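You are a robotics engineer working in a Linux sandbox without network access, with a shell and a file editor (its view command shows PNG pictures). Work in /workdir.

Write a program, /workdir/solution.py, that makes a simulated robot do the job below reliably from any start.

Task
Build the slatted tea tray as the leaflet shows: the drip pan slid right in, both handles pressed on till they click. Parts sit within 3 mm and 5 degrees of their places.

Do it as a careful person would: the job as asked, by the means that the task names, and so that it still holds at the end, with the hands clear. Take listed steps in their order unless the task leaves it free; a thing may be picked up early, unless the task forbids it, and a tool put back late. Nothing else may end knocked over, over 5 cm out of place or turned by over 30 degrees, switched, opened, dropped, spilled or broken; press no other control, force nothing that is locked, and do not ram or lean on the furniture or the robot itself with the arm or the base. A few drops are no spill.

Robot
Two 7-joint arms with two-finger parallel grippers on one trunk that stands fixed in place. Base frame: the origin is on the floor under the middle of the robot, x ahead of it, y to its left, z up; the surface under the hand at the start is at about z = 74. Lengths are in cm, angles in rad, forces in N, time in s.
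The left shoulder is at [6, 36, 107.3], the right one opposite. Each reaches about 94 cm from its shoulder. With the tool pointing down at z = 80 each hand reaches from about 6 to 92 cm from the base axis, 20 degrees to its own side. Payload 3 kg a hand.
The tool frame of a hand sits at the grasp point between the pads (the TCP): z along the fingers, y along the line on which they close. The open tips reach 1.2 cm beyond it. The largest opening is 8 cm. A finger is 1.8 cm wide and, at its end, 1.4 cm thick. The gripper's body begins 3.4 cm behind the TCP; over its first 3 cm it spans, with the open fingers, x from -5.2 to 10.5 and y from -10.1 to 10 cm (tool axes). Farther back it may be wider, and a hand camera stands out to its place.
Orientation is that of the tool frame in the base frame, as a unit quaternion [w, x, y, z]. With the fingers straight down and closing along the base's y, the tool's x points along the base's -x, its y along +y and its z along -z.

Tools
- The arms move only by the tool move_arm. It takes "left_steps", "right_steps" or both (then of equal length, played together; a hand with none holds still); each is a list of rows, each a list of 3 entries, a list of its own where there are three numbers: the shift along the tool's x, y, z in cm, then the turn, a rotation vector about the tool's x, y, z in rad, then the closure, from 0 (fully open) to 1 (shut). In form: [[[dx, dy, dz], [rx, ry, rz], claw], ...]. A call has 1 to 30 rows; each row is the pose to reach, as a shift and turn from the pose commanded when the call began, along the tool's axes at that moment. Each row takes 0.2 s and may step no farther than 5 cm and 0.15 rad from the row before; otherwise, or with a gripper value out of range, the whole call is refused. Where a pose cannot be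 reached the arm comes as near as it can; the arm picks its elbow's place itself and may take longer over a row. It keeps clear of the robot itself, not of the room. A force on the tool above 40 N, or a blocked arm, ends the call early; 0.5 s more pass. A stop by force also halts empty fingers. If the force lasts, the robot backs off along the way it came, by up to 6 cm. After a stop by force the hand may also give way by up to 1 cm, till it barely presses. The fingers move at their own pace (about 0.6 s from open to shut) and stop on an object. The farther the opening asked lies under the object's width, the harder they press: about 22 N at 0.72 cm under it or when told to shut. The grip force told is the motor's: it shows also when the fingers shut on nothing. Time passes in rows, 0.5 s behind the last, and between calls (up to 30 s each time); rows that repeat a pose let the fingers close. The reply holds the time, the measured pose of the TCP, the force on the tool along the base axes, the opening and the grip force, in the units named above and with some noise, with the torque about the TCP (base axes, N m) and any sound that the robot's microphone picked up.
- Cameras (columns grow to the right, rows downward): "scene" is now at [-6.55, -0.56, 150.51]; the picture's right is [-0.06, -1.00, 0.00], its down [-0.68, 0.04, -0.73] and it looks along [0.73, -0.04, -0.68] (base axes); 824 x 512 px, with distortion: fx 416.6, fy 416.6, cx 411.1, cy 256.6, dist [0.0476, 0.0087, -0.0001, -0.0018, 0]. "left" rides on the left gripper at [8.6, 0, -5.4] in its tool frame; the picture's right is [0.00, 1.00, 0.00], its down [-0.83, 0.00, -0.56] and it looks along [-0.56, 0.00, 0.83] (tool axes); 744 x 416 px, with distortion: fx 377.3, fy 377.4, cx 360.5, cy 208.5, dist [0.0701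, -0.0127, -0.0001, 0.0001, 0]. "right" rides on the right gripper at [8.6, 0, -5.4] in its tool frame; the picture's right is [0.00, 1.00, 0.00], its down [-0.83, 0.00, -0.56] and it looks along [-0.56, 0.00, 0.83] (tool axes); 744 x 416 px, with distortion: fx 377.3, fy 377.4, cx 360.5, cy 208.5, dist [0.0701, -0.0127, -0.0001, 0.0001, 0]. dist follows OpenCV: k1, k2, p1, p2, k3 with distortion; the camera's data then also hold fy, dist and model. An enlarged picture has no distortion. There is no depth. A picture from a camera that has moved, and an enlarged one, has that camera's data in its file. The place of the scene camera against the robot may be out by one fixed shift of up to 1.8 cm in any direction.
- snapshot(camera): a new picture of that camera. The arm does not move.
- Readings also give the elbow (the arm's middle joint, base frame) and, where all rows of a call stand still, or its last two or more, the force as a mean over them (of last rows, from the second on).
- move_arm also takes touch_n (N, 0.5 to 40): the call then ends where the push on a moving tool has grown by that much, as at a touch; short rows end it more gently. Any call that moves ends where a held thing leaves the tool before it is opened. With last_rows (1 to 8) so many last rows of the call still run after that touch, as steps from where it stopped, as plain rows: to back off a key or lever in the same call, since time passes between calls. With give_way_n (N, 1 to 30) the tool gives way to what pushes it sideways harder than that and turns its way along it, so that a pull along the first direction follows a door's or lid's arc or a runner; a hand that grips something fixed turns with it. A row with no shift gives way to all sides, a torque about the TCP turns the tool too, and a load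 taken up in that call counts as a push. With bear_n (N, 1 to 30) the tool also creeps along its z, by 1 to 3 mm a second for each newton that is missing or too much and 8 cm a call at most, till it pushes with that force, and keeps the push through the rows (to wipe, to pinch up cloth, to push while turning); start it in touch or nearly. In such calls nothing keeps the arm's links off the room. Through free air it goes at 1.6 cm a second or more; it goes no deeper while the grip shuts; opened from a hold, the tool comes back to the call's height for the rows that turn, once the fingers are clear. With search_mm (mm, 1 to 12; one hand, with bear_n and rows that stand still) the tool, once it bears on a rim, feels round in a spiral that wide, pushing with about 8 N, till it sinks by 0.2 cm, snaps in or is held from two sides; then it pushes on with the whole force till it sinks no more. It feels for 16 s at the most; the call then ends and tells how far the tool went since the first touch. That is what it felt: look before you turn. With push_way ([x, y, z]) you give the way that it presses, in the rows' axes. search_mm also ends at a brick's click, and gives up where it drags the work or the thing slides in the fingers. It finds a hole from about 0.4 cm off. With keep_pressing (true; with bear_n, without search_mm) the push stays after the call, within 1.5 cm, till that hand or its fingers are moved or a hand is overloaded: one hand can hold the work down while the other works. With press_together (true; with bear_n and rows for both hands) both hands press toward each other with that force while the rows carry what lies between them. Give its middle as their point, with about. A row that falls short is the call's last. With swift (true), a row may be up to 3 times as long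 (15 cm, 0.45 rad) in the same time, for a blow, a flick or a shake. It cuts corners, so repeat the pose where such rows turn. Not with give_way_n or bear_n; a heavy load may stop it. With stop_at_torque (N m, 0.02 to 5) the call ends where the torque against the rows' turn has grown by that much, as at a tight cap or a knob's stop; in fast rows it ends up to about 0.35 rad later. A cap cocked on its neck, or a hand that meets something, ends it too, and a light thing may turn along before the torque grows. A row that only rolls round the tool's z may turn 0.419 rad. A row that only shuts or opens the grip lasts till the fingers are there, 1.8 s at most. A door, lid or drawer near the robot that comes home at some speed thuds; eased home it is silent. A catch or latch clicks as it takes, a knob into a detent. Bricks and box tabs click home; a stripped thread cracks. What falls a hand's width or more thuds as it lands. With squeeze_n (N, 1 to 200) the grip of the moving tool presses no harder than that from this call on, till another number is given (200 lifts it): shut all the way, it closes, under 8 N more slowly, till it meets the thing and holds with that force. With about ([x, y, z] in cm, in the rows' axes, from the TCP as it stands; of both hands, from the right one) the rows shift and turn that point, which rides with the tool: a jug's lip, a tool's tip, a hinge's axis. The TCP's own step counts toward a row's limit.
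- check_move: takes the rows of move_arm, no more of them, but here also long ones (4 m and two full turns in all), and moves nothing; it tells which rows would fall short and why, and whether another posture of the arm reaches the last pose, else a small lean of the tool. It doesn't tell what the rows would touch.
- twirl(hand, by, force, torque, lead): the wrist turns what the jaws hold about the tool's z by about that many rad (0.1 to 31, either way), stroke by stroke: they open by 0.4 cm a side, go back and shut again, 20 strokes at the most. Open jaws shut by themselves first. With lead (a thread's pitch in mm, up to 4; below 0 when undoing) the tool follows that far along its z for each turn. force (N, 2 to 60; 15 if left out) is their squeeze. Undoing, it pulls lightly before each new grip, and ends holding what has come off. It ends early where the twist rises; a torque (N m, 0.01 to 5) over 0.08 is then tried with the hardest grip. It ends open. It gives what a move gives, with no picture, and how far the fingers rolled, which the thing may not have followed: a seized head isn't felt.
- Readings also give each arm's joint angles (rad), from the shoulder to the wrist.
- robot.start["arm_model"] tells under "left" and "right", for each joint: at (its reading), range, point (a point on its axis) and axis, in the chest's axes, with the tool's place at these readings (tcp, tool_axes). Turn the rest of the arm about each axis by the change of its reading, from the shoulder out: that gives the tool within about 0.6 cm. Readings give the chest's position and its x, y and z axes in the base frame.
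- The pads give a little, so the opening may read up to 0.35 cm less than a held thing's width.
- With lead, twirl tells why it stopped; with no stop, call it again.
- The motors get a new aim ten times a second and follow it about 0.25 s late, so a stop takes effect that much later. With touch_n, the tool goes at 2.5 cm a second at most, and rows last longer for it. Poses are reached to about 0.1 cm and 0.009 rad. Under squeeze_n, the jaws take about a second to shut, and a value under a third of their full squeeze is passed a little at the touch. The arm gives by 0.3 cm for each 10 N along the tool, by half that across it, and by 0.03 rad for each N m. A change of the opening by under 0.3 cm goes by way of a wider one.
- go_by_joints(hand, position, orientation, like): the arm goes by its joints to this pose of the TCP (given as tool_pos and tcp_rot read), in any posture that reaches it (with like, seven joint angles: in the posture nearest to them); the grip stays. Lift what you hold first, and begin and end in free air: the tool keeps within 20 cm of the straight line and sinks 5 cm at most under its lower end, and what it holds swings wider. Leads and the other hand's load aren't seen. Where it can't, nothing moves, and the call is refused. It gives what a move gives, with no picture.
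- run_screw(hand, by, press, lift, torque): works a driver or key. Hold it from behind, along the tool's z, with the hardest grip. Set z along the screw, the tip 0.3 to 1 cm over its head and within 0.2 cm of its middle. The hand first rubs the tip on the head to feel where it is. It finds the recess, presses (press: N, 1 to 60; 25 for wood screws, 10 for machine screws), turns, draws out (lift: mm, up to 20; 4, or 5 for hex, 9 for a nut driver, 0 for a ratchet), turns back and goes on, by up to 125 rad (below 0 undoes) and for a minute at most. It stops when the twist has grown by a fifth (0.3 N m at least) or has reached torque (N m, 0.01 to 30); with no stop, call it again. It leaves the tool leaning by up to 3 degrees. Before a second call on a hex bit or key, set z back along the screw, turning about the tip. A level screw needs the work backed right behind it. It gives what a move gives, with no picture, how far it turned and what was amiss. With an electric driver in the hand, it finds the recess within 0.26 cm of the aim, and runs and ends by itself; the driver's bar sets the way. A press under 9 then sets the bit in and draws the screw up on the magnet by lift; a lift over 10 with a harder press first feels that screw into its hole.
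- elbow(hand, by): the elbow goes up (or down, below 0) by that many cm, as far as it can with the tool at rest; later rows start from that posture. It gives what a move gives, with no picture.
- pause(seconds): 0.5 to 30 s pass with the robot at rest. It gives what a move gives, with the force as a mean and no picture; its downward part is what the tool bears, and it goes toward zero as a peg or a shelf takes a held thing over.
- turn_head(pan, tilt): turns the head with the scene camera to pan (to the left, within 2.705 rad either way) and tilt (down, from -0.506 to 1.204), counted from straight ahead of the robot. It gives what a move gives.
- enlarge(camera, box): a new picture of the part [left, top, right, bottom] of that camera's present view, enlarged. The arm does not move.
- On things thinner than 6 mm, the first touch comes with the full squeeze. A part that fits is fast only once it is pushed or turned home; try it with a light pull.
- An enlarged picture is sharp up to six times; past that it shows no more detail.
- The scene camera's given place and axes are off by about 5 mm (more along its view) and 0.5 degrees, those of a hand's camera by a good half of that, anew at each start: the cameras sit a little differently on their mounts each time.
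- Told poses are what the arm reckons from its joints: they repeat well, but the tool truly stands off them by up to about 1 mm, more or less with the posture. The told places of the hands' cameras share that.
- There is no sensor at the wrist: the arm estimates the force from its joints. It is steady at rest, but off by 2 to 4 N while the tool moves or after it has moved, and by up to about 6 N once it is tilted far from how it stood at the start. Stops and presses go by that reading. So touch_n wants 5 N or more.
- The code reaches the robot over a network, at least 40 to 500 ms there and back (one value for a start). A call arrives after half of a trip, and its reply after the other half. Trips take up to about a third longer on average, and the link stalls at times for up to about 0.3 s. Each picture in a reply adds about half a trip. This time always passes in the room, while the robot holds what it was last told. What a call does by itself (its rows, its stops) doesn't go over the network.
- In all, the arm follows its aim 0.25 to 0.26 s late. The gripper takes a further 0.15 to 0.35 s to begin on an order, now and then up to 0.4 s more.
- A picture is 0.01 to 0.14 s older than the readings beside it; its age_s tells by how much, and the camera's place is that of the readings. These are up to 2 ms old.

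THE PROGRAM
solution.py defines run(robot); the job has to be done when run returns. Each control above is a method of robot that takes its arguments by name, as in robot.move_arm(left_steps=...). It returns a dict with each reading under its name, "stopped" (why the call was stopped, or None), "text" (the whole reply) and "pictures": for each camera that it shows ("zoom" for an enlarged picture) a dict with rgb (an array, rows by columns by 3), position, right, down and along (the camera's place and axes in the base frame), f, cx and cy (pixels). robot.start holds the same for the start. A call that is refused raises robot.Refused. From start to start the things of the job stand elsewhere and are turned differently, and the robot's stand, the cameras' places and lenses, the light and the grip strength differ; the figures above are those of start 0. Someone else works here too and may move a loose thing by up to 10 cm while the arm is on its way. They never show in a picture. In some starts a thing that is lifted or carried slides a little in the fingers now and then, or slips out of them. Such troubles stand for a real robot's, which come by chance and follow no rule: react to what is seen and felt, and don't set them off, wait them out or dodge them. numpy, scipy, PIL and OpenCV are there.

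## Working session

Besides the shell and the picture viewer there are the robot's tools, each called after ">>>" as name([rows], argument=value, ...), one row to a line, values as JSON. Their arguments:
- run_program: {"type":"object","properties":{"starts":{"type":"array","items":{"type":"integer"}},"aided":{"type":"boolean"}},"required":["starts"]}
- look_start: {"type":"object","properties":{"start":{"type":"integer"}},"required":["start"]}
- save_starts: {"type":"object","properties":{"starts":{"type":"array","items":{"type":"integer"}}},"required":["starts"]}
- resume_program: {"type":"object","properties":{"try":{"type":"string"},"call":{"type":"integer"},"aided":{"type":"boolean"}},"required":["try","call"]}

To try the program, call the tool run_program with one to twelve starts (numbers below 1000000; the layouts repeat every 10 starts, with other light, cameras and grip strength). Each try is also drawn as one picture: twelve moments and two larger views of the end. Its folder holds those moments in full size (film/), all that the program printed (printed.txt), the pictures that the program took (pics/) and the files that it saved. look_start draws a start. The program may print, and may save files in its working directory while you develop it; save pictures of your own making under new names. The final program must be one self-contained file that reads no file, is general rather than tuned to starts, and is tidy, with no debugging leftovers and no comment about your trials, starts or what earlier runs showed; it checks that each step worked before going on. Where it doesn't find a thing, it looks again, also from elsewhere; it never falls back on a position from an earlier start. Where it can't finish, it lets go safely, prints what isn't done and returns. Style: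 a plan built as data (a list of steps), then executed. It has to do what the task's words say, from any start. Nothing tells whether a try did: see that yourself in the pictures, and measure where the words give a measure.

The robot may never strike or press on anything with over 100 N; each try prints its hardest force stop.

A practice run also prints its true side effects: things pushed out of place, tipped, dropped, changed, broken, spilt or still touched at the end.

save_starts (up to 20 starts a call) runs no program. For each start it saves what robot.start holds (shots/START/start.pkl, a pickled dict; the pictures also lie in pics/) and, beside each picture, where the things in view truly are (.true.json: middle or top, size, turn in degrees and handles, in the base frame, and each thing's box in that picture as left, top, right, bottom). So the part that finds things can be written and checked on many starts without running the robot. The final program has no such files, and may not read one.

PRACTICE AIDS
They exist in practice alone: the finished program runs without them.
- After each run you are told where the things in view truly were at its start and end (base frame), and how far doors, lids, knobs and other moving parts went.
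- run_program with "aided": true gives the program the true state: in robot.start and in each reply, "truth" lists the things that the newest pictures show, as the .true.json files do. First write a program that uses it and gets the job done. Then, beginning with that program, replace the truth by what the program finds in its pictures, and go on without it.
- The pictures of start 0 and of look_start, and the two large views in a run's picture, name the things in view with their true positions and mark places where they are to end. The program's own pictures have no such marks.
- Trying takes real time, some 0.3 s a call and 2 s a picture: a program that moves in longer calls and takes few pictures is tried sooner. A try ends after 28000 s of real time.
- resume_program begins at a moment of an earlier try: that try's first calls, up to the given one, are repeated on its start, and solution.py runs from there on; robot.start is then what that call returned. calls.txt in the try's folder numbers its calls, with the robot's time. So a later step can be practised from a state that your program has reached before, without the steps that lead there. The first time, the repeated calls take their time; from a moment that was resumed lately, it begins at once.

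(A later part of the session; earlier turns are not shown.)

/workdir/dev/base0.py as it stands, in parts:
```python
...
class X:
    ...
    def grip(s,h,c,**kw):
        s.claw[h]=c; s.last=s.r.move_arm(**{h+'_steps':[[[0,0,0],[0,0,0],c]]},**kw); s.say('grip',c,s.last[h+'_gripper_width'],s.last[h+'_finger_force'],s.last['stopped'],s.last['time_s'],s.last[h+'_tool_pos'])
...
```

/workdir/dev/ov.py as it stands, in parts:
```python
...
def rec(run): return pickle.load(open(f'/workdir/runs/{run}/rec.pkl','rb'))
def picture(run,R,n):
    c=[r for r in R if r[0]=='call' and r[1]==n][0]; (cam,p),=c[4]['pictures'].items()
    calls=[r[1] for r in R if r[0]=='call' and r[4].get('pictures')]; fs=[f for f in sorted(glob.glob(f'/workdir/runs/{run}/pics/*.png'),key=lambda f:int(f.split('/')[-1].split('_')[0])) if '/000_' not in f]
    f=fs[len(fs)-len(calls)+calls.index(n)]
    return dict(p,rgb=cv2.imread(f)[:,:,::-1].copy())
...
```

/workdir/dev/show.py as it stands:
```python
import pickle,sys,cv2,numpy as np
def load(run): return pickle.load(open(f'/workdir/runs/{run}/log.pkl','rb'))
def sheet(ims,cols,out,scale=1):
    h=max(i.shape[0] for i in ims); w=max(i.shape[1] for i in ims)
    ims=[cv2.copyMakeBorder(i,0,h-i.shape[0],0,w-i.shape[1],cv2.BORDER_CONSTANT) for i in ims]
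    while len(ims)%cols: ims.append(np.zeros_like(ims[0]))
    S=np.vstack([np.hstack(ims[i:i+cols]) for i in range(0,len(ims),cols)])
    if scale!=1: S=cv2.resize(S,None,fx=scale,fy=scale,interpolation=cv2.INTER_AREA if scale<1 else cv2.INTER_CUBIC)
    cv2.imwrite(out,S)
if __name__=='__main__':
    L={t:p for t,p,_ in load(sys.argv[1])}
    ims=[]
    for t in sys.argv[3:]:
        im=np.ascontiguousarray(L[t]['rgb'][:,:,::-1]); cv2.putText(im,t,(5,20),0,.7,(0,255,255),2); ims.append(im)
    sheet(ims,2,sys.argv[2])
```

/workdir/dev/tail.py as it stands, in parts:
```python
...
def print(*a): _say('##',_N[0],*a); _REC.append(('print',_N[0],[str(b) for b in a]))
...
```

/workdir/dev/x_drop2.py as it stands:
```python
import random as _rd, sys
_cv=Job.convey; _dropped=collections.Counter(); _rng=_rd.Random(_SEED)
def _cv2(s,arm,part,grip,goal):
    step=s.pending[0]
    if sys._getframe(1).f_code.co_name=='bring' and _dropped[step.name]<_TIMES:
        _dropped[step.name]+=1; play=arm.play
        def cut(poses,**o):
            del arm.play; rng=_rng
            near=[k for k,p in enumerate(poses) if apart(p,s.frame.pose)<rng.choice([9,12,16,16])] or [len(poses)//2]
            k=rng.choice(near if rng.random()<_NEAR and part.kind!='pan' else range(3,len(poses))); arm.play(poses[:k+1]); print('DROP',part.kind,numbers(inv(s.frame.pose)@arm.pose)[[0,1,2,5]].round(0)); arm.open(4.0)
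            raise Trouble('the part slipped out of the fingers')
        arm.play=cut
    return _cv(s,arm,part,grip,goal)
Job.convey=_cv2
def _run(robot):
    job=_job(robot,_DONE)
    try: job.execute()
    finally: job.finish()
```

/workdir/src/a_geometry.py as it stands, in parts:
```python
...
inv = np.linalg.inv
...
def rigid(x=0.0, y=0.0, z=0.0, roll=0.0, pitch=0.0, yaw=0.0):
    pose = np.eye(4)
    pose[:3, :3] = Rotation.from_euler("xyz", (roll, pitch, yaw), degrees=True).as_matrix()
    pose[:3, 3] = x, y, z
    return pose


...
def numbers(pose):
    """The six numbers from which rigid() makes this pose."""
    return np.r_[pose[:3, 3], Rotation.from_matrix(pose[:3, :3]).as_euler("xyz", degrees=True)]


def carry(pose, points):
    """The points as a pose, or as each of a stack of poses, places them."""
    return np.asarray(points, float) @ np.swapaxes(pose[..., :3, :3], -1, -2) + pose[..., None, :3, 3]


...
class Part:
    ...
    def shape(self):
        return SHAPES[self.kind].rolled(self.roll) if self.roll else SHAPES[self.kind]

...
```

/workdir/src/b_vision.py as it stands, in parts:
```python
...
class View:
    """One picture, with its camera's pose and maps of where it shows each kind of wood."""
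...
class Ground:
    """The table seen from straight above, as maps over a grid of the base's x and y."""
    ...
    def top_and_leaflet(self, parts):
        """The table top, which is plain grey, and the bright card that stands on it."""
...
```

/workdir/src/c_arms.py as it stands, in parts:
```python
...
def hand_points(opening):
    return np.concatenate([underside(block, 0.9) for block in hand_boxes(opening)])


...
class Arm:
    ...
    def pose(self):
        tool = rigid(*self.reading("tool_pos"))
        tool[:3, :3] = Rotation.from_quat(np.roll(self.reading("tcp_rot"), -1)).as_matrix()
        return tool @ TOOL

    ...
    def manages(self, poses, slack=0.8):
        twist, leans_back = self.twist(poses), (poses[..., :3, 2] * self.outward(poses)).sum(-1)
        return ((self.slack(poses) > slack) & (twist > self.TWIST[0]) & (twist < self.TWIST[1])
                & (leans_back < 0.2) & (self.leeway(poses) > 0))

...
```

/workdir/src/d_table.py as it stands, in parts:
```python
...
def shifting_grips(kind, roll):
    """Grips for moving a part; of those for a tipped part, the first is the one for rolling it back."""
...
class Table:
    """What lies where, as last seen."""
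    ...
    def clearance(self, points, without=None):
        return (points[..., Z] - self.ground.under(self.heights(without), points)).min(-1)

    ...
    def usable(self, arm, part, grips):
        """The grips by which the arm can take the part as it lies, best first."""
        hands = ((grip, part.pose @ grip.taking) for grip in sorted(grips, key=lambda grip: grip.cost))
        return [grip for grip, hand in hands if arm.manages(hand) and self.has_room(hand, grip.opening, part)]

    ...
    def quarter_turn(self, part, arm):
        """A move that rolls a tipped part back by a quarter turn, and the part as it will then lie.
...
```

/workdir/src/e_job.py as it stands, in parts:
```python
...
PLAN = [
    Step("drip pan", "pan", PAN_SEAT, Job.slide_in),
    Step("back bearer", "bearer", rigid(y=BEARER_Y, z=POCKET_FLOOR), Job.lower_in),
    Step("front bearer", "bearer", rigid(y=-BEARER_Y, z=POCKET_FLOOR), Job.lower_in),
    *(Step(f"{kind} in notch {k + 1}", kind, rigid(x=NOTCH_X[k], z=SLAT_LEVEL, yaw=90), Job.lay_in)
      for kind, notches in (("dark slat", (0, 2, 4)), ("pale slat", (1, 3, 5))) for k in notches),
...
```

```bash
cd /workdir && grep -n "survey\|^##" runs/035_start3/log.txt | cut -c1-160 | head -14; cat > dev/t_h90.py <<'EOF'
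import sys; sys.path.insert(0,'dev')
from ov import *
run='031_start3'; R=rec(run)
st=[r for r in R if r[0]=='state' and r[1]<=51][-1]; n=st[1]; s=st[2]
p=picture(run,R,n); g=Ground(View(p,shift=s['shift']),s['level'])
frame=Part('frame',s['frame']); fitted=[Part(x.kind,frame.pose@x.seat) for x in PLAN[:10]]
part=Part('handle',rigid(63,0,74.14,yaw=20),90); loose=[part]
top,leaf=g.top_and_leaflet([frame,*loose]); T=Table(g,top,leaf,frame,fitted,loose)
class L: readings={'chest position':[0,0,107.3],'right_tool_pos':[50,-30,100],'left_tool_pos':[50,30,100],'right_tcp_rot':[0,0,1,0],'left_tcp_rot':[0,0,1,0]}
arms=[Arm(L,'right',None),Arm(L,'left',None)]
G=shifting_grips('handle',90); print(len(T.usable(arms[0],part,G)),T.front)
m,after=T.quarter_turn(part,arms[0]); print(m.cost,m.grip and (numbers(m.goal),numbers(after.pose),numbers(m.goal@m.grip.held)))
after=Part('handle',None,0)
for lift,roll in ((.25,12),(.45,12),(.25,6),(.5,6)):
  rolling=rigid(z=lift,roll=roll)@after.shape.upright@inv(part.shape.upright)
  for x in (2.0,2.5,3.):
    for yaw in (90,270):
      hand=rigid(T.front+x,-4,74.14,yaw=yaw)@rolling@G[0].held; pts=carry(hand,hand_points(G[0].opening))
      print(lift,roll,x,yaw,numbers(hand),arms[0].manages(hand,1.2),round(T.clearance(pts,part),2))
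EOF
python3 dev/t_h90.py 2>&1 | grep -v "Gimbal\|return np"
```

```text
10:   survey real 13 cpu 2 frame [ 75.79 -25.14 109.85] handle90[70,-9,21]
11:## 9 pushing the handle with the right hand
20:   survey real 36 cpu 6 frame [ 75.8  -25.13 109.88] handle90[68,-3,21]
21:## 17 moving the handle with the right hand
36:   survey real 63 cpu 9 frame [ 75.79 -25.13 109.84] handle90[66,-2,15]
37:## 29 moving the handle with the right hand
52:   survey real 88 cpu 11 frame [ 75.79 -25.13 109.87] handle90[64,-4,15]
53:## 41 moving the handle with the right hand
68:   survey real 112 cpu 13 frame [ 75.8  -25.14 109.87] handle90[62,-6,15]
69:## 53 moving the handle with the right hand
84:   survey real 138 cpu 16 frame [ 75.79 -25.13 109.87] handle90[64,-4,15]
85:## 65 moving the handle with the right hand
100:   survey real 173 cpu 19 frame [ 75.8  -25.13 109.9 ] handle90[62,-6,15]
101:## 77 moving the handle with the right hand
8 54.5
inf None
0.25 12 2.0 90 [ 56.05  -4.    76.84 -78.     0.    90.  ] True 0.05
0.25 12 2.0 270 [ 56.95  -4.    76.84 -78.     0.   -90.  ] False -6.48
0.25 12 2.5 90 [ 56.55  -4.    76.84 -78.     0.    90.  ] True 0.05
0.25 12 2.5 270 [ 57.45  -4.    76.84 -78.     0.   -90.  ] False -6.48
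0.25 12 3.0 90 [ 57.05  -4.    76.84 -78.     0.    90.  ] True -0.46
0.25 12 3.0 270 [ 57.95  -4.    76.84 -78.     0.   -90.  ] False -6.48
0.45 12 2.0 90 [ 56.05  -4.    77.04 -78.     0.    90.  ] True 0.25
0.45 12 2.0 270 [ 56.95  -4.    77.04 -78.     0.   -90.  ] False -6.28
0.45 12 2.5 90 [ 56.55  -4.    77.04 -78.     0.    90.  ] True 0.25
0.45 12 2.5 270 [ 57.45  -4.    77.04 -78.     0.   -90.  ] False -6.28
0.45 12 3.0 90 [ 57.05  -4.    77.04 -78.     0.    90.  ] True -0.26
0.45 12 3.0 270 [ 57.95  -4.    77.04 -78.     0.   -90.  ] False -6.28
0.25 6 2.0 90 [ 55.8   -4.    76.78 -84.     0.    90.  ] True -0.11
0.25 6 2.0 270 [ 57.2   -4.    76.78 -84.     0.   -90.  ] False -7.05
0.25 6 2.5 90 [ 56.3   -4.    76.78 -84.     0.    90.  ] True -0.78
0.25 6 2.5 270 [ 57.7   -4.    76.78 -84.     0.   -90.  ] False -7.05
0.25 6 3.0 90 [ 56.8   -4.    76.78 -84.     0.    90.  ] True -0.78
0.25 6 3.0 270 [ 58.2   -4.    76.78 -84.     0.   -90.  ] False -7.05
0.5 6 2.0 90 [ 55.8   -4.    77.03 -84.     0.    90.  ] True 0.14
0.5 6 2.0 270 [ 57.2   -4.    77.03 -84.     0.   -90.  ] False -6.8
0.5 6 2.5 90 [ 56.3   -4.    77.03 -84.     0.    90.  ] True -0.53
0.5 6 2.5 270 [ 57.7   -4.    77.03 -84.     0.   -90.  ] False -6.8
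0.5 6 3.0 90 [ 56.8   -4.    77.03 -84.     0.    90.  ] True -0.53
0.5 6 3.0 270 [ 58.2   -4.    77.03 -84.     0.   -90.  ] False -6.8
```

```bash
cd /workdir; ls; ls dev src runs | head -150; wc -l src/*.py; cat dev/build.sh dev/mkdrop.sh
```

```text
__pycache__
dev
old
pics
runs
shots
solution.py
src
start0
dev:
base0.py
build.sh
col.py
crop.py
fit0.py
job3.py
kin.py
lay.py
lay2.py
lg.sh
m1.py
m2.py
m3.py
mkdrop.sh
mkjob.py
ov.py
raw.py
res.py
show.py
sub.py
t2.py
t_bar.py
t_cal.py
t_edge.py
t_h90.py
t_held.py
t_held2.py
t_hook.py
t_plan.py
t_roll.py
t_survey.py
t_turn.py
t_turn2.py
t_unknown.py
tail.py
x.pkl
x_comb.py
x_drop.py
x_drop2.py
x_exp.py
x_go.py
x_handles.py
x_inspect.py
x_slat.py
x_sweep.py
x_tmp.py
x_wedge.py

runs:
002_start0
003_start0
004_start0
004_start1
004_start2
004_start3
004_start4
004_start5
004_start6
004_start7
004_start8
004_start9
005_start4
006_start4
007_start0
007_start1
008_start0
008_start1
008_start4
008_start6
009_start0
009_start1
009_start4
010_start1
010_start4
010_start6
011_start11
011_start16
012_start20
012_start22
012_start23
012_start25
012_start27
012_start28
013_start30
013_start31
014_start30
014_start31
015_start40
015_start41
015_start42
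015_start43
015_start44
015_start45
015_start46
015_start47
015_start48
015_start49
016_start45
017_start45
018_start51
018_start52
018_start53
018_start54
018_start56
018_start57
018_start58
018_start59
019_start52
020_start50
020_start55
020_start61
020_start62
020_start68
021_start60
021_start63
021_start64
021_start65
021_start66
021_start67
021_start69
021_start70
022_start3
022_start8
023_start3
024_start3
025_start3
026_start3
027_start3
028_start3
029_start3
030_start3
031_start3
032_start3
033_start3
034_start3
035_start3

src:
a_geometry.py
b_vision.py
c_arms.py
d_table.py
e_job.py
  246 src/a_geometry.py
  471 src/b_vision.py
  194 src/c_arms.py
  264 src/d_table.py
  688 src/e_job.py
 1863 total
#!/bin/bash
cd /workdir; cat src/*.py > solution.py; [ "$1" = final ] || cat dev/tail.py $1 >> solution.py; python3 -m py_compile solution.py && wc -l solution.py
#!/bin/bash
# usage: mkdrop.sh jobfile done seed times near
cd /workdir; (cat $1; echo "_DONE,_SEED,_TIMES,_NEAR=$2,$3,$4,$5"; cat dev/x_drop2.py) > dev/x_tmp.py; dev/build.sh dev/x_tmp.py
```

```bash
cd /workdir; cat src/d_table.py
```

```text
# ---------------------------------------------------------------- where to grip and where to put things

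@dataclass(eq=False)
class Grip:
    """A way to hold a part: the hand's pose in the part's axes, as it comes to it and as it holds it."""
    taking: np.ndarray
    held: np.ndarray
    width: float
    opening: float
    cost: float


def grips_at(spot, width, opening, cost=0.0, pitches=(0,), rolls=(0,)):
    """Grips with the fingertips at the spot, either way round, upright or leaning."""
    return [Grip(spot @ rigid(yaw=yaw, pitch=pitch, roll=roll) @ rigid(z=TIP),
                 spot @ rigid(yaw=yaw, pitch=pitch) @ rigid(z=TIP),
                 width, opening, cost + abs(pitch) / 20 + abs(roll) / 15)
            for yaw in (0, 180) for pitch in pitches for roll in rolls]


def bar_grips(tips, width, offsets=(), pitches=(0,), cost=0.0, rolls=(0, -9, 9)):
    return [grip for x in (0.0, *offsets, *np.negative(offsets))
            for grip in grips_at(rigid(x=x, z=tips), width, 2.6, cost + abs(x) / 5, pitches, rolls)]


PAN_SEAT = rigid(y=-8.6, z=FLOOR_TOP)
PAN_START = rigid(y=-16.6) @ PAN_SEAT
KNOB_SIDE, SLAT_TIPS, FRAME_TOLL = 2.2, 1.15, 1.2
LEANS = 0, -10, 10, -18, 18, 26, 33
STROKE = 7.5            # how far the fingertips go in a push
PANEL_GRIPS = [grip for x in (-KNOB_SIDE, KNOB_SIDE) for grip in grips_at(rigid(x=x, z=0.6), 1.2, 2.6)]
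PINCHES = [grip for x in (-KNOB_SIDE, KNOB_SIDE) for grip in grips_at(rigid(x, -8.0, 1.9), 2.4, 4.2)]
BACK_WALL, FRONT_WALL = (grips_at(rigid(y=y, z=3.25), 1.2, 3.2) for y in (7.4, -7.4))
FITTING_GRIPS = {
    "pan": [grip for grip in PANEL_GRIPS if inv(grip.held)[X, 3] < 0],
    "bearer": bar_grips(0.65, 1.3),
    "dark slat": bar_grips(SLAT_TIPS, 1.3, rolls=(0,)),
    "pale slat": bar_grips(SLAT_TIPS, 1.3, rolls=(0,)),
    "handle": bar_grips(1.7, 1.4),
}
SLAT_GRIPS = (bar_grips(0.35, 1.3, (2.0,), cost=-0.2) + bar_grips(0.7, 1.3, (2.0, 4.0, 5.5), LEANS)
              + bar_grips(0.95, 1.3, (2.0, 4.0, 5.5), cost=1.5))
SHIFTING_GRIPS = {
    "pan": PANEL_GRIPS + [grip for spot in (rigid(y=15.15), rigid(7.8, 6.0, yaw=90), rigid(-7.8, 6.0, yaw=90))
                          for grip in grips_at(raised(spot, 0.45), 0.3, 2.4, 1.0)],
    "bearer": bar_grips(0.65, 1.3, (2.8, 5.6), LEANS) + bar_grips(1.0, 1.3, (2.8, 5.6), cost=1.5),
    "dark slat": SLAT_GRIPS,
    "pale slat": SLAT_GRIPS,
    "handle": bar_grips(1.7, 1.4, (), LEANS),
}


@functools.cache
def shifting_grips(kind, roll):
    """Grips for moving a part; of those for a tipped part, the first is the one for rolling it back."""
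    if not roll:
        return SHIFTING_GRIPS[kind]
    (_, near, _), (end, far, _) = around(SHAPES[kind].rolled(roll).coloured[:1 if kind == "handle" else None])
    places, play = ((0.0,), 0.7) if kind == "handle" else ((1.1 - end, -2.8, 0.0, 2.8, end - 1.1), 1.1)
    grips = [grip for x in places
             for grip in grips_at(rigid(x, (near + far) / 2, 0.45), far - near, far - near + play, 0.5, LEANS)]
    grips[0].cost = 0.0
    return grips


def stray_grips(part, heights, dice):
    """Wide grips for a part whose pose is known only roughly; the dice keep a failed one from being tried for ever."""
    if part.kind == "pan":
        return [grip for x in (-KNOB_SIDE, KNOB_SIDE) for grip in grips_at(rigid(x=x, z=1.0), 1.2, 3.2)]
    bar = part.shape.coloured[0]
    slant, reach = numbers(part.pose)[PITCH], 0.0 if part.kind == "handle" else bar[1, X] - 1.2
    return [grip for x in np.unique(np.linspace(-reach, reach, 9))
            for z, opening, roll in itertools.product(heights, (3.6, 2.7), (0, -15, 15))
            for grip in grips_at(rigid(x, bar[:, Y].mean(), bar[0, Z] + z), 1.7, opening,
                                 abs(x) / 3 + 4 * z + 3.6 - opening + dice.uniform(0.0, 0.8),
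                                 {0, -18, 18, slant / 2, -slant / 2}, (roll,))]


@dataclass
class Move:
    """One part carried from where it lies to a new place on the table."""
    part: Part
    goal: np.ndarray
    arm: Arm = None
    grip: Grip = None
    cost: float = np.inf


class Table:
    """What lies where, as last seen."""

    def __init__(self, ground, top, leaflet, frame, fitted, loose):
        self.ground, self.top, self.leaflet = ground, top, ndimage.binary_dilation(leaflet, iterations=9)
        self.frame, self.fitted, self.loose = frame, fitted, loose
        self.front = np.median(ground.x[top.argmax(0), 0][top.any(0)])
        self.unknown = ground.other_wood([frame, *fitted, *loose]) & ndimage.binary_erosion(top, iterations=4)
        self.inland = ndimage.distance_transform_edt(top) * ground.STEP
        self._heights = {}

    def update(self, frame, fitted):
        """Take note of a part that has been fitted since the table was seen."""
        self.frame, self.fitted, self._heights = frame, fitted, {}

    def heights(self, without=None):
        """A map of the z that a hand has to stay above, were that part not there."""
        if without not in self._heights:
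            gone = [without, *(self.fitted if without is self.frame else ())]
            card = 2.5 * ndimage.distance_transform_edt(self.leaflet) * self.ground.STEP
            heights = self.ground.level + card - 40.0 * (self.ground.x < self.front - 0.7)
            for part in (part for part in [self.frame, *self.fitted, *self.loose] if part not in gone):
                for block in part.shape.boxes:
                    points = carry(part.pose, corners(block + [[-0.25, -0.25, 0], [0.25, 0.25, 0]]))
                    heights = np.maximum(heights, points[:, Z].max() * self.ground.cells(hull(points)))
            self._heights[without] = heights
        return self._heights[without]

    def clearance(self, points, without=None):
        return (points[..., Z] - self.ground.under(self.heights(without), points)).min(-1)

    def has_room(self, hands, opening, part=None):
        return self.clearance(carry(hands, hand_points(opening)), part) > 0.15

    def usable(self, arm, part, grips):
        """The grips by which the arm can take the part as it lies, best first."""
        hands = ((grip, part.pose @ grip.taking) for grip in sorted(grips, key=lambda grip: grip.cost))
        return [grip for grip, hand in hands if arm.manages(hand) and self.has_room(hand, grip.opening, part)]

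    def places(self, step, turn, x=None):
        """Poses all over the part of the table that the hands reach."""
        x, y, yaw = np.mgrid[x or slice(55, 86, step), -52:30:step, 0:360:turn].reshape(3, -1)
        return stack_of(np.c_[x, y, np.full(len(x), self.ground.level), 0 * x, 0 * x, yaw])

    def over(self, low, high, step):
        """Points in a box over the table at which a stray part could be."""
        points = np.mgrid[tuple(slice(a, b, step) for a, b in zip(low, high))].reshape(3, -1).T
        return points[self.ground.under(self.top & ~self.leaflet, points)]

    def gaps(self, part, keep_free=False):
        """A map of how far the nearest other thing is."""
        taken = (self.heights(part) > self.ground.level) | self.unknown | keep_free
        return ndimage.distance_transform_edt(~taken) * self.ground.STEP

    def best_move(self, part, goals, costs, arms, grips):
        """The cheapest way to take the part to one of the goals with one grip."""
        best, order = Move(part, None), np.argsort(costs)
        goals, costs = goals[order], costs[order]
        for arm in arms:
            for grip in self.usable(arm, part, grips):
                hands = goals[costs + grip.cost < best.cost] @ grip.held
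                body = carry(hands, corners(hand_boxes(0.0)[-1]))
                managed = np.flatnonzero(arm.manages(hands, 1.2) & (self.clearance(body, part) > 0))
                batches = (managed[first:first + 300] for first in range(0, len(managed), 300))
                roomy = (k for batch in batches for k in batch[self.has_room(hands[batch], grip.opening, part)])
                for k in itertools.islice(roomy, 1):
                    best = Move(part, goals[k], arm, grip, costs[k] + grip.cost)
        return best

    def quarter_turn(self, part, arm):
        """A move that rolls a tipped part back by a quarter turn, and the part as it will then lie.

        The hand ends level, so beyond the table's front edge, and with its wrist on the inner side, which keeps the
        elbow in. Loose parts may have to make way there.
        """
        after = Part(part.kind, None, part.roll - 90)
        places = self.places(2.0, 10.0, slice(self.front + (2.0 if part.kind == "handle" else 3.0), self.front + 6.1, 0.5))
        places = places[(np.abs(places[:, Y, 3] + 4.0) < 13.0) & (places[:, Y, Y] * arm.outer < 0.1)]
        points = carry(places, underside(after.shape.bounds, 1.5))
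        gap = self.ground.under(self.gaps(part), points).min(1)
        rolling = rigid(z=0.25, roll=12.0) @ after.shape.upright @ inv(part.shape.upright)
        costs = (0.6 * np.maximum(3.0 - gap, 0) + 4.0 * (gap < 1.0) + 0.05 * np.abs(places[:, Y, 3] + 4.0)
                 + 1.5 * np.maximum(self.front + 4.5 - places[:, X, 3], 0.0))
        fits = ~self.ground.under(self.ground.cells(self.frame.outline(1.5)), points).any(1)
        move = self.best_move(part, places[fits] @ rolling, costs[fits], [arm], shifting_grips(part.kind, part.roll))
        return move, move.grip and after.at(move.goal @ inv(rolling))

    def pushes(self, part, arms, dice):
        """Ways to push the part toward open ground within reach, each with its cost.

        A way is an arm and the poses from which and to which its shut fingers go: behind the part, or behind the
        near wall of a hollow one. A handle on its back is pushed by its posts, so that it falls over.
        """
        low, high = part.shape.body
        hollow = part.kind == "pan" or part is self.frame and len(self.fitted) < 2
        tips = {("frame", 0): 3.8, ("handle", 180): 2.2}.get((part.kind, part.roll), 0.5)
        fixed = self.leaflet | self.ground.cells(self.frame.outline(-0.3)) & (part is not self.frame)
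        for (axis, other), sign in itertools.product(((X, Y), (Y, X)), (1, -1)):
            way = sign * part.pose[:3, axis]
            poses = np.array([rigid(*(share * STROKE * way)) @ part.pose for share in (0.3, 0.6, 0.9)])
            swept = carry(poses, underside(part.shape.body, 1.0))
            if self.ground.under(self.inland, carry(poses[-1], [(low + high) / 2])) < 4.0:
                continue
            cost = (20.0 * self.ground.under(fixed, swept).mean()
                    + 0.5 * max(0.0, 5.0 - self.ground.under(self.gaps(part), swept[-1]).min())
                    + 0.5 * max(0.0, 6.0 - max(arm.slack(poses[-1]) for arm in arms)))
            spot, size = (low + high) / 2, high - low
            spot[axis] += sign * (size[axis] / 2 - 3.3 if hollow else -size[axis] / 2 - 2.0)
            for aside, yaw, pitch, arm in itertools.product((0.0, -1.0, 1.0), range(0, 360, 45), (0, -15, 26, 38, 48), arms):
                place = part.pose @ nudge(other, aside * max(0.33 * size[other], 0.9))
                start = place @ rigid(*spot[:2], tips + np.sin(np.radians(abs(pitch))), 0.0, pitch, yaw) @ rigid(z=TIP)
                hands = np.array([rigid(*(share * STROKE * way)) @ start for share in (0.0, 0.5, 1.0)])
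                if (arm.manages(hands, 0.3).all() and self.has_room(hands, 0.0, part).all()
                        and self.clearance(carry(start, underside(hand_boxes(0.0)[-1], 0.9))) > 0):
                    yield cost + 0.3 * abs(aside) + abs(pitch) / 40 + dice.uniform(0.0, 1.0), (arm, hands[0], hands[-1])

    def free_place(self, part, arms, keep_free=False, grips=None):
        """A move of the part to free ground, if possible where the first of the arms can grip it for fitting."""
        gaps, goals = self.gaps(part, keep_free), self.places(1.5, 15.0)
        goals = goals[(self.ground.under(np.minimum(gaps, self.inland), goals[:, :3, 3]) > 2.4)
                      & ((apart(goals, part.pose) > 2.0) | (turn_between(goals, part.pose) > 20.0))]
        points = carry(goals, underside(part.shape.bounds, 1.5))
        gap, edge = (self.ground.under(cells, points).min(1) for cells in (gaps, self.inland))
        fits = (gap > 1.2) & (edge > 1.0)
        goals, gap, edge = goals[fits], gap[fits], edge[fits]
        handy = np.zeros(len(goals), bool)
        wanted = shifting_grips(part.kind, part.roll) if part.roll else FITTING_GRIPS[part.kind]
        for grip in (grip for grip in wanted if not grip.cost):
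            managed = arms[0].manages(goals @ grip.held, 2.2) & ~handy
            handy[managed] = self.has_room(goals[managed] @ grip.held, grip.opening + 1.0, part)
        costs = (0.02 * apart(goals, part.pose) + 0.004 * turn_between(goals, part.pose) + by_the_door(goals)
                 + 0.6 * np.maximum(3.8 - gap, 0) + 0.3 * np.maximum(4.0 - edge, 0)
                 + ~handy * (5.0 + 0.2 * np.maximum(5.0 - arms[0].slack(goals), 0)))
        return self.best_move(part, goals, costs, arms, grips or shifting_grips(part.kind, part.roll))

    def frame_site(self, arms, grips, room, costs_at):
        """Where the frame should stand: its move there, and the loose parts that lie in its room.

        room: boxes in the frame's axes that have to be free; costs_at(poses, strict) rates each
        pose for the work that is to be done there.
        """
        marks = np.zeros(self.top.shape, int)
        for bit, part in enumerate(self.loose):
            marks |= self.ground.cells(part.outline()) * (1 << bit)
        sound = ndimage.binary_erosion(self.top, iterations=8) & ~self.leaflet
        pan = sum(1 << bit for bit, part in enumerate(self.loose) if part.kind == "pan")
        tolls = [1.5 if any(self.usable(arm, part, shifting_grips(part.kind, part.roll)) for arm in arms) else 20.0
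                 for part in self.loose]

        def rate(poses, strict):
            costs = costs_at(poses, strict)
            poses, costs = poses[np.isfinite(costs)], costs[np.isfinite(costs)]
            grown = 0.8 * strict * np.array([[-1, -1, 0], [1, 1, 0]])
            under = [carry(poses, underside(block + grown, 1.2)) for block in room]
            met = [np.bitwise_or.reduce(self.ground.under(marks, points), axis=1) for points in under]
            costs = costs + np.where(self.ground.under(sound, under[0]).all(1) & (met[0] & pan == 0), 0, np.inf)
            met = np.bitwise_or.reduce(met) & ~pan
            blockers = met[:, None] >> np.arange(len(self.loose)) & 1
            return poses, costs + blockers @ tolls, blockers

        _, staying, blockers = rate(self.frame.pose[None], False)
        move = Move(self.frame, self.frame.pose, cost=min(staying, default=np.inf))
        if grips and move.cost > FRAME_TOLL:
            poses, costs, in_the_way = rate(self.places(1.5, 10.0), True)
            costs += FRAME_TOLL + 0.01 * apart(poses, self.frame.pose) + 0.002 * turn_between(poses, self.frame.pose)
            other = self.best_move(self.frame, poses, costs, arms[:1], grips)
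            if other.cost < move.cost:
                move, blockers = other, in_the_way[(poses == other.goal).all((1, 2))]
        return move, [part for row in blockers[:1] for part, met in zip(self.loose, row) if met]


def by_the_door(hands):
    """A cost for work far to the right, where the forearm comes close to the door post."""
    return 0.15 * np.maximum(-38.0 - hands[..., Y, 3], 0.0)
```

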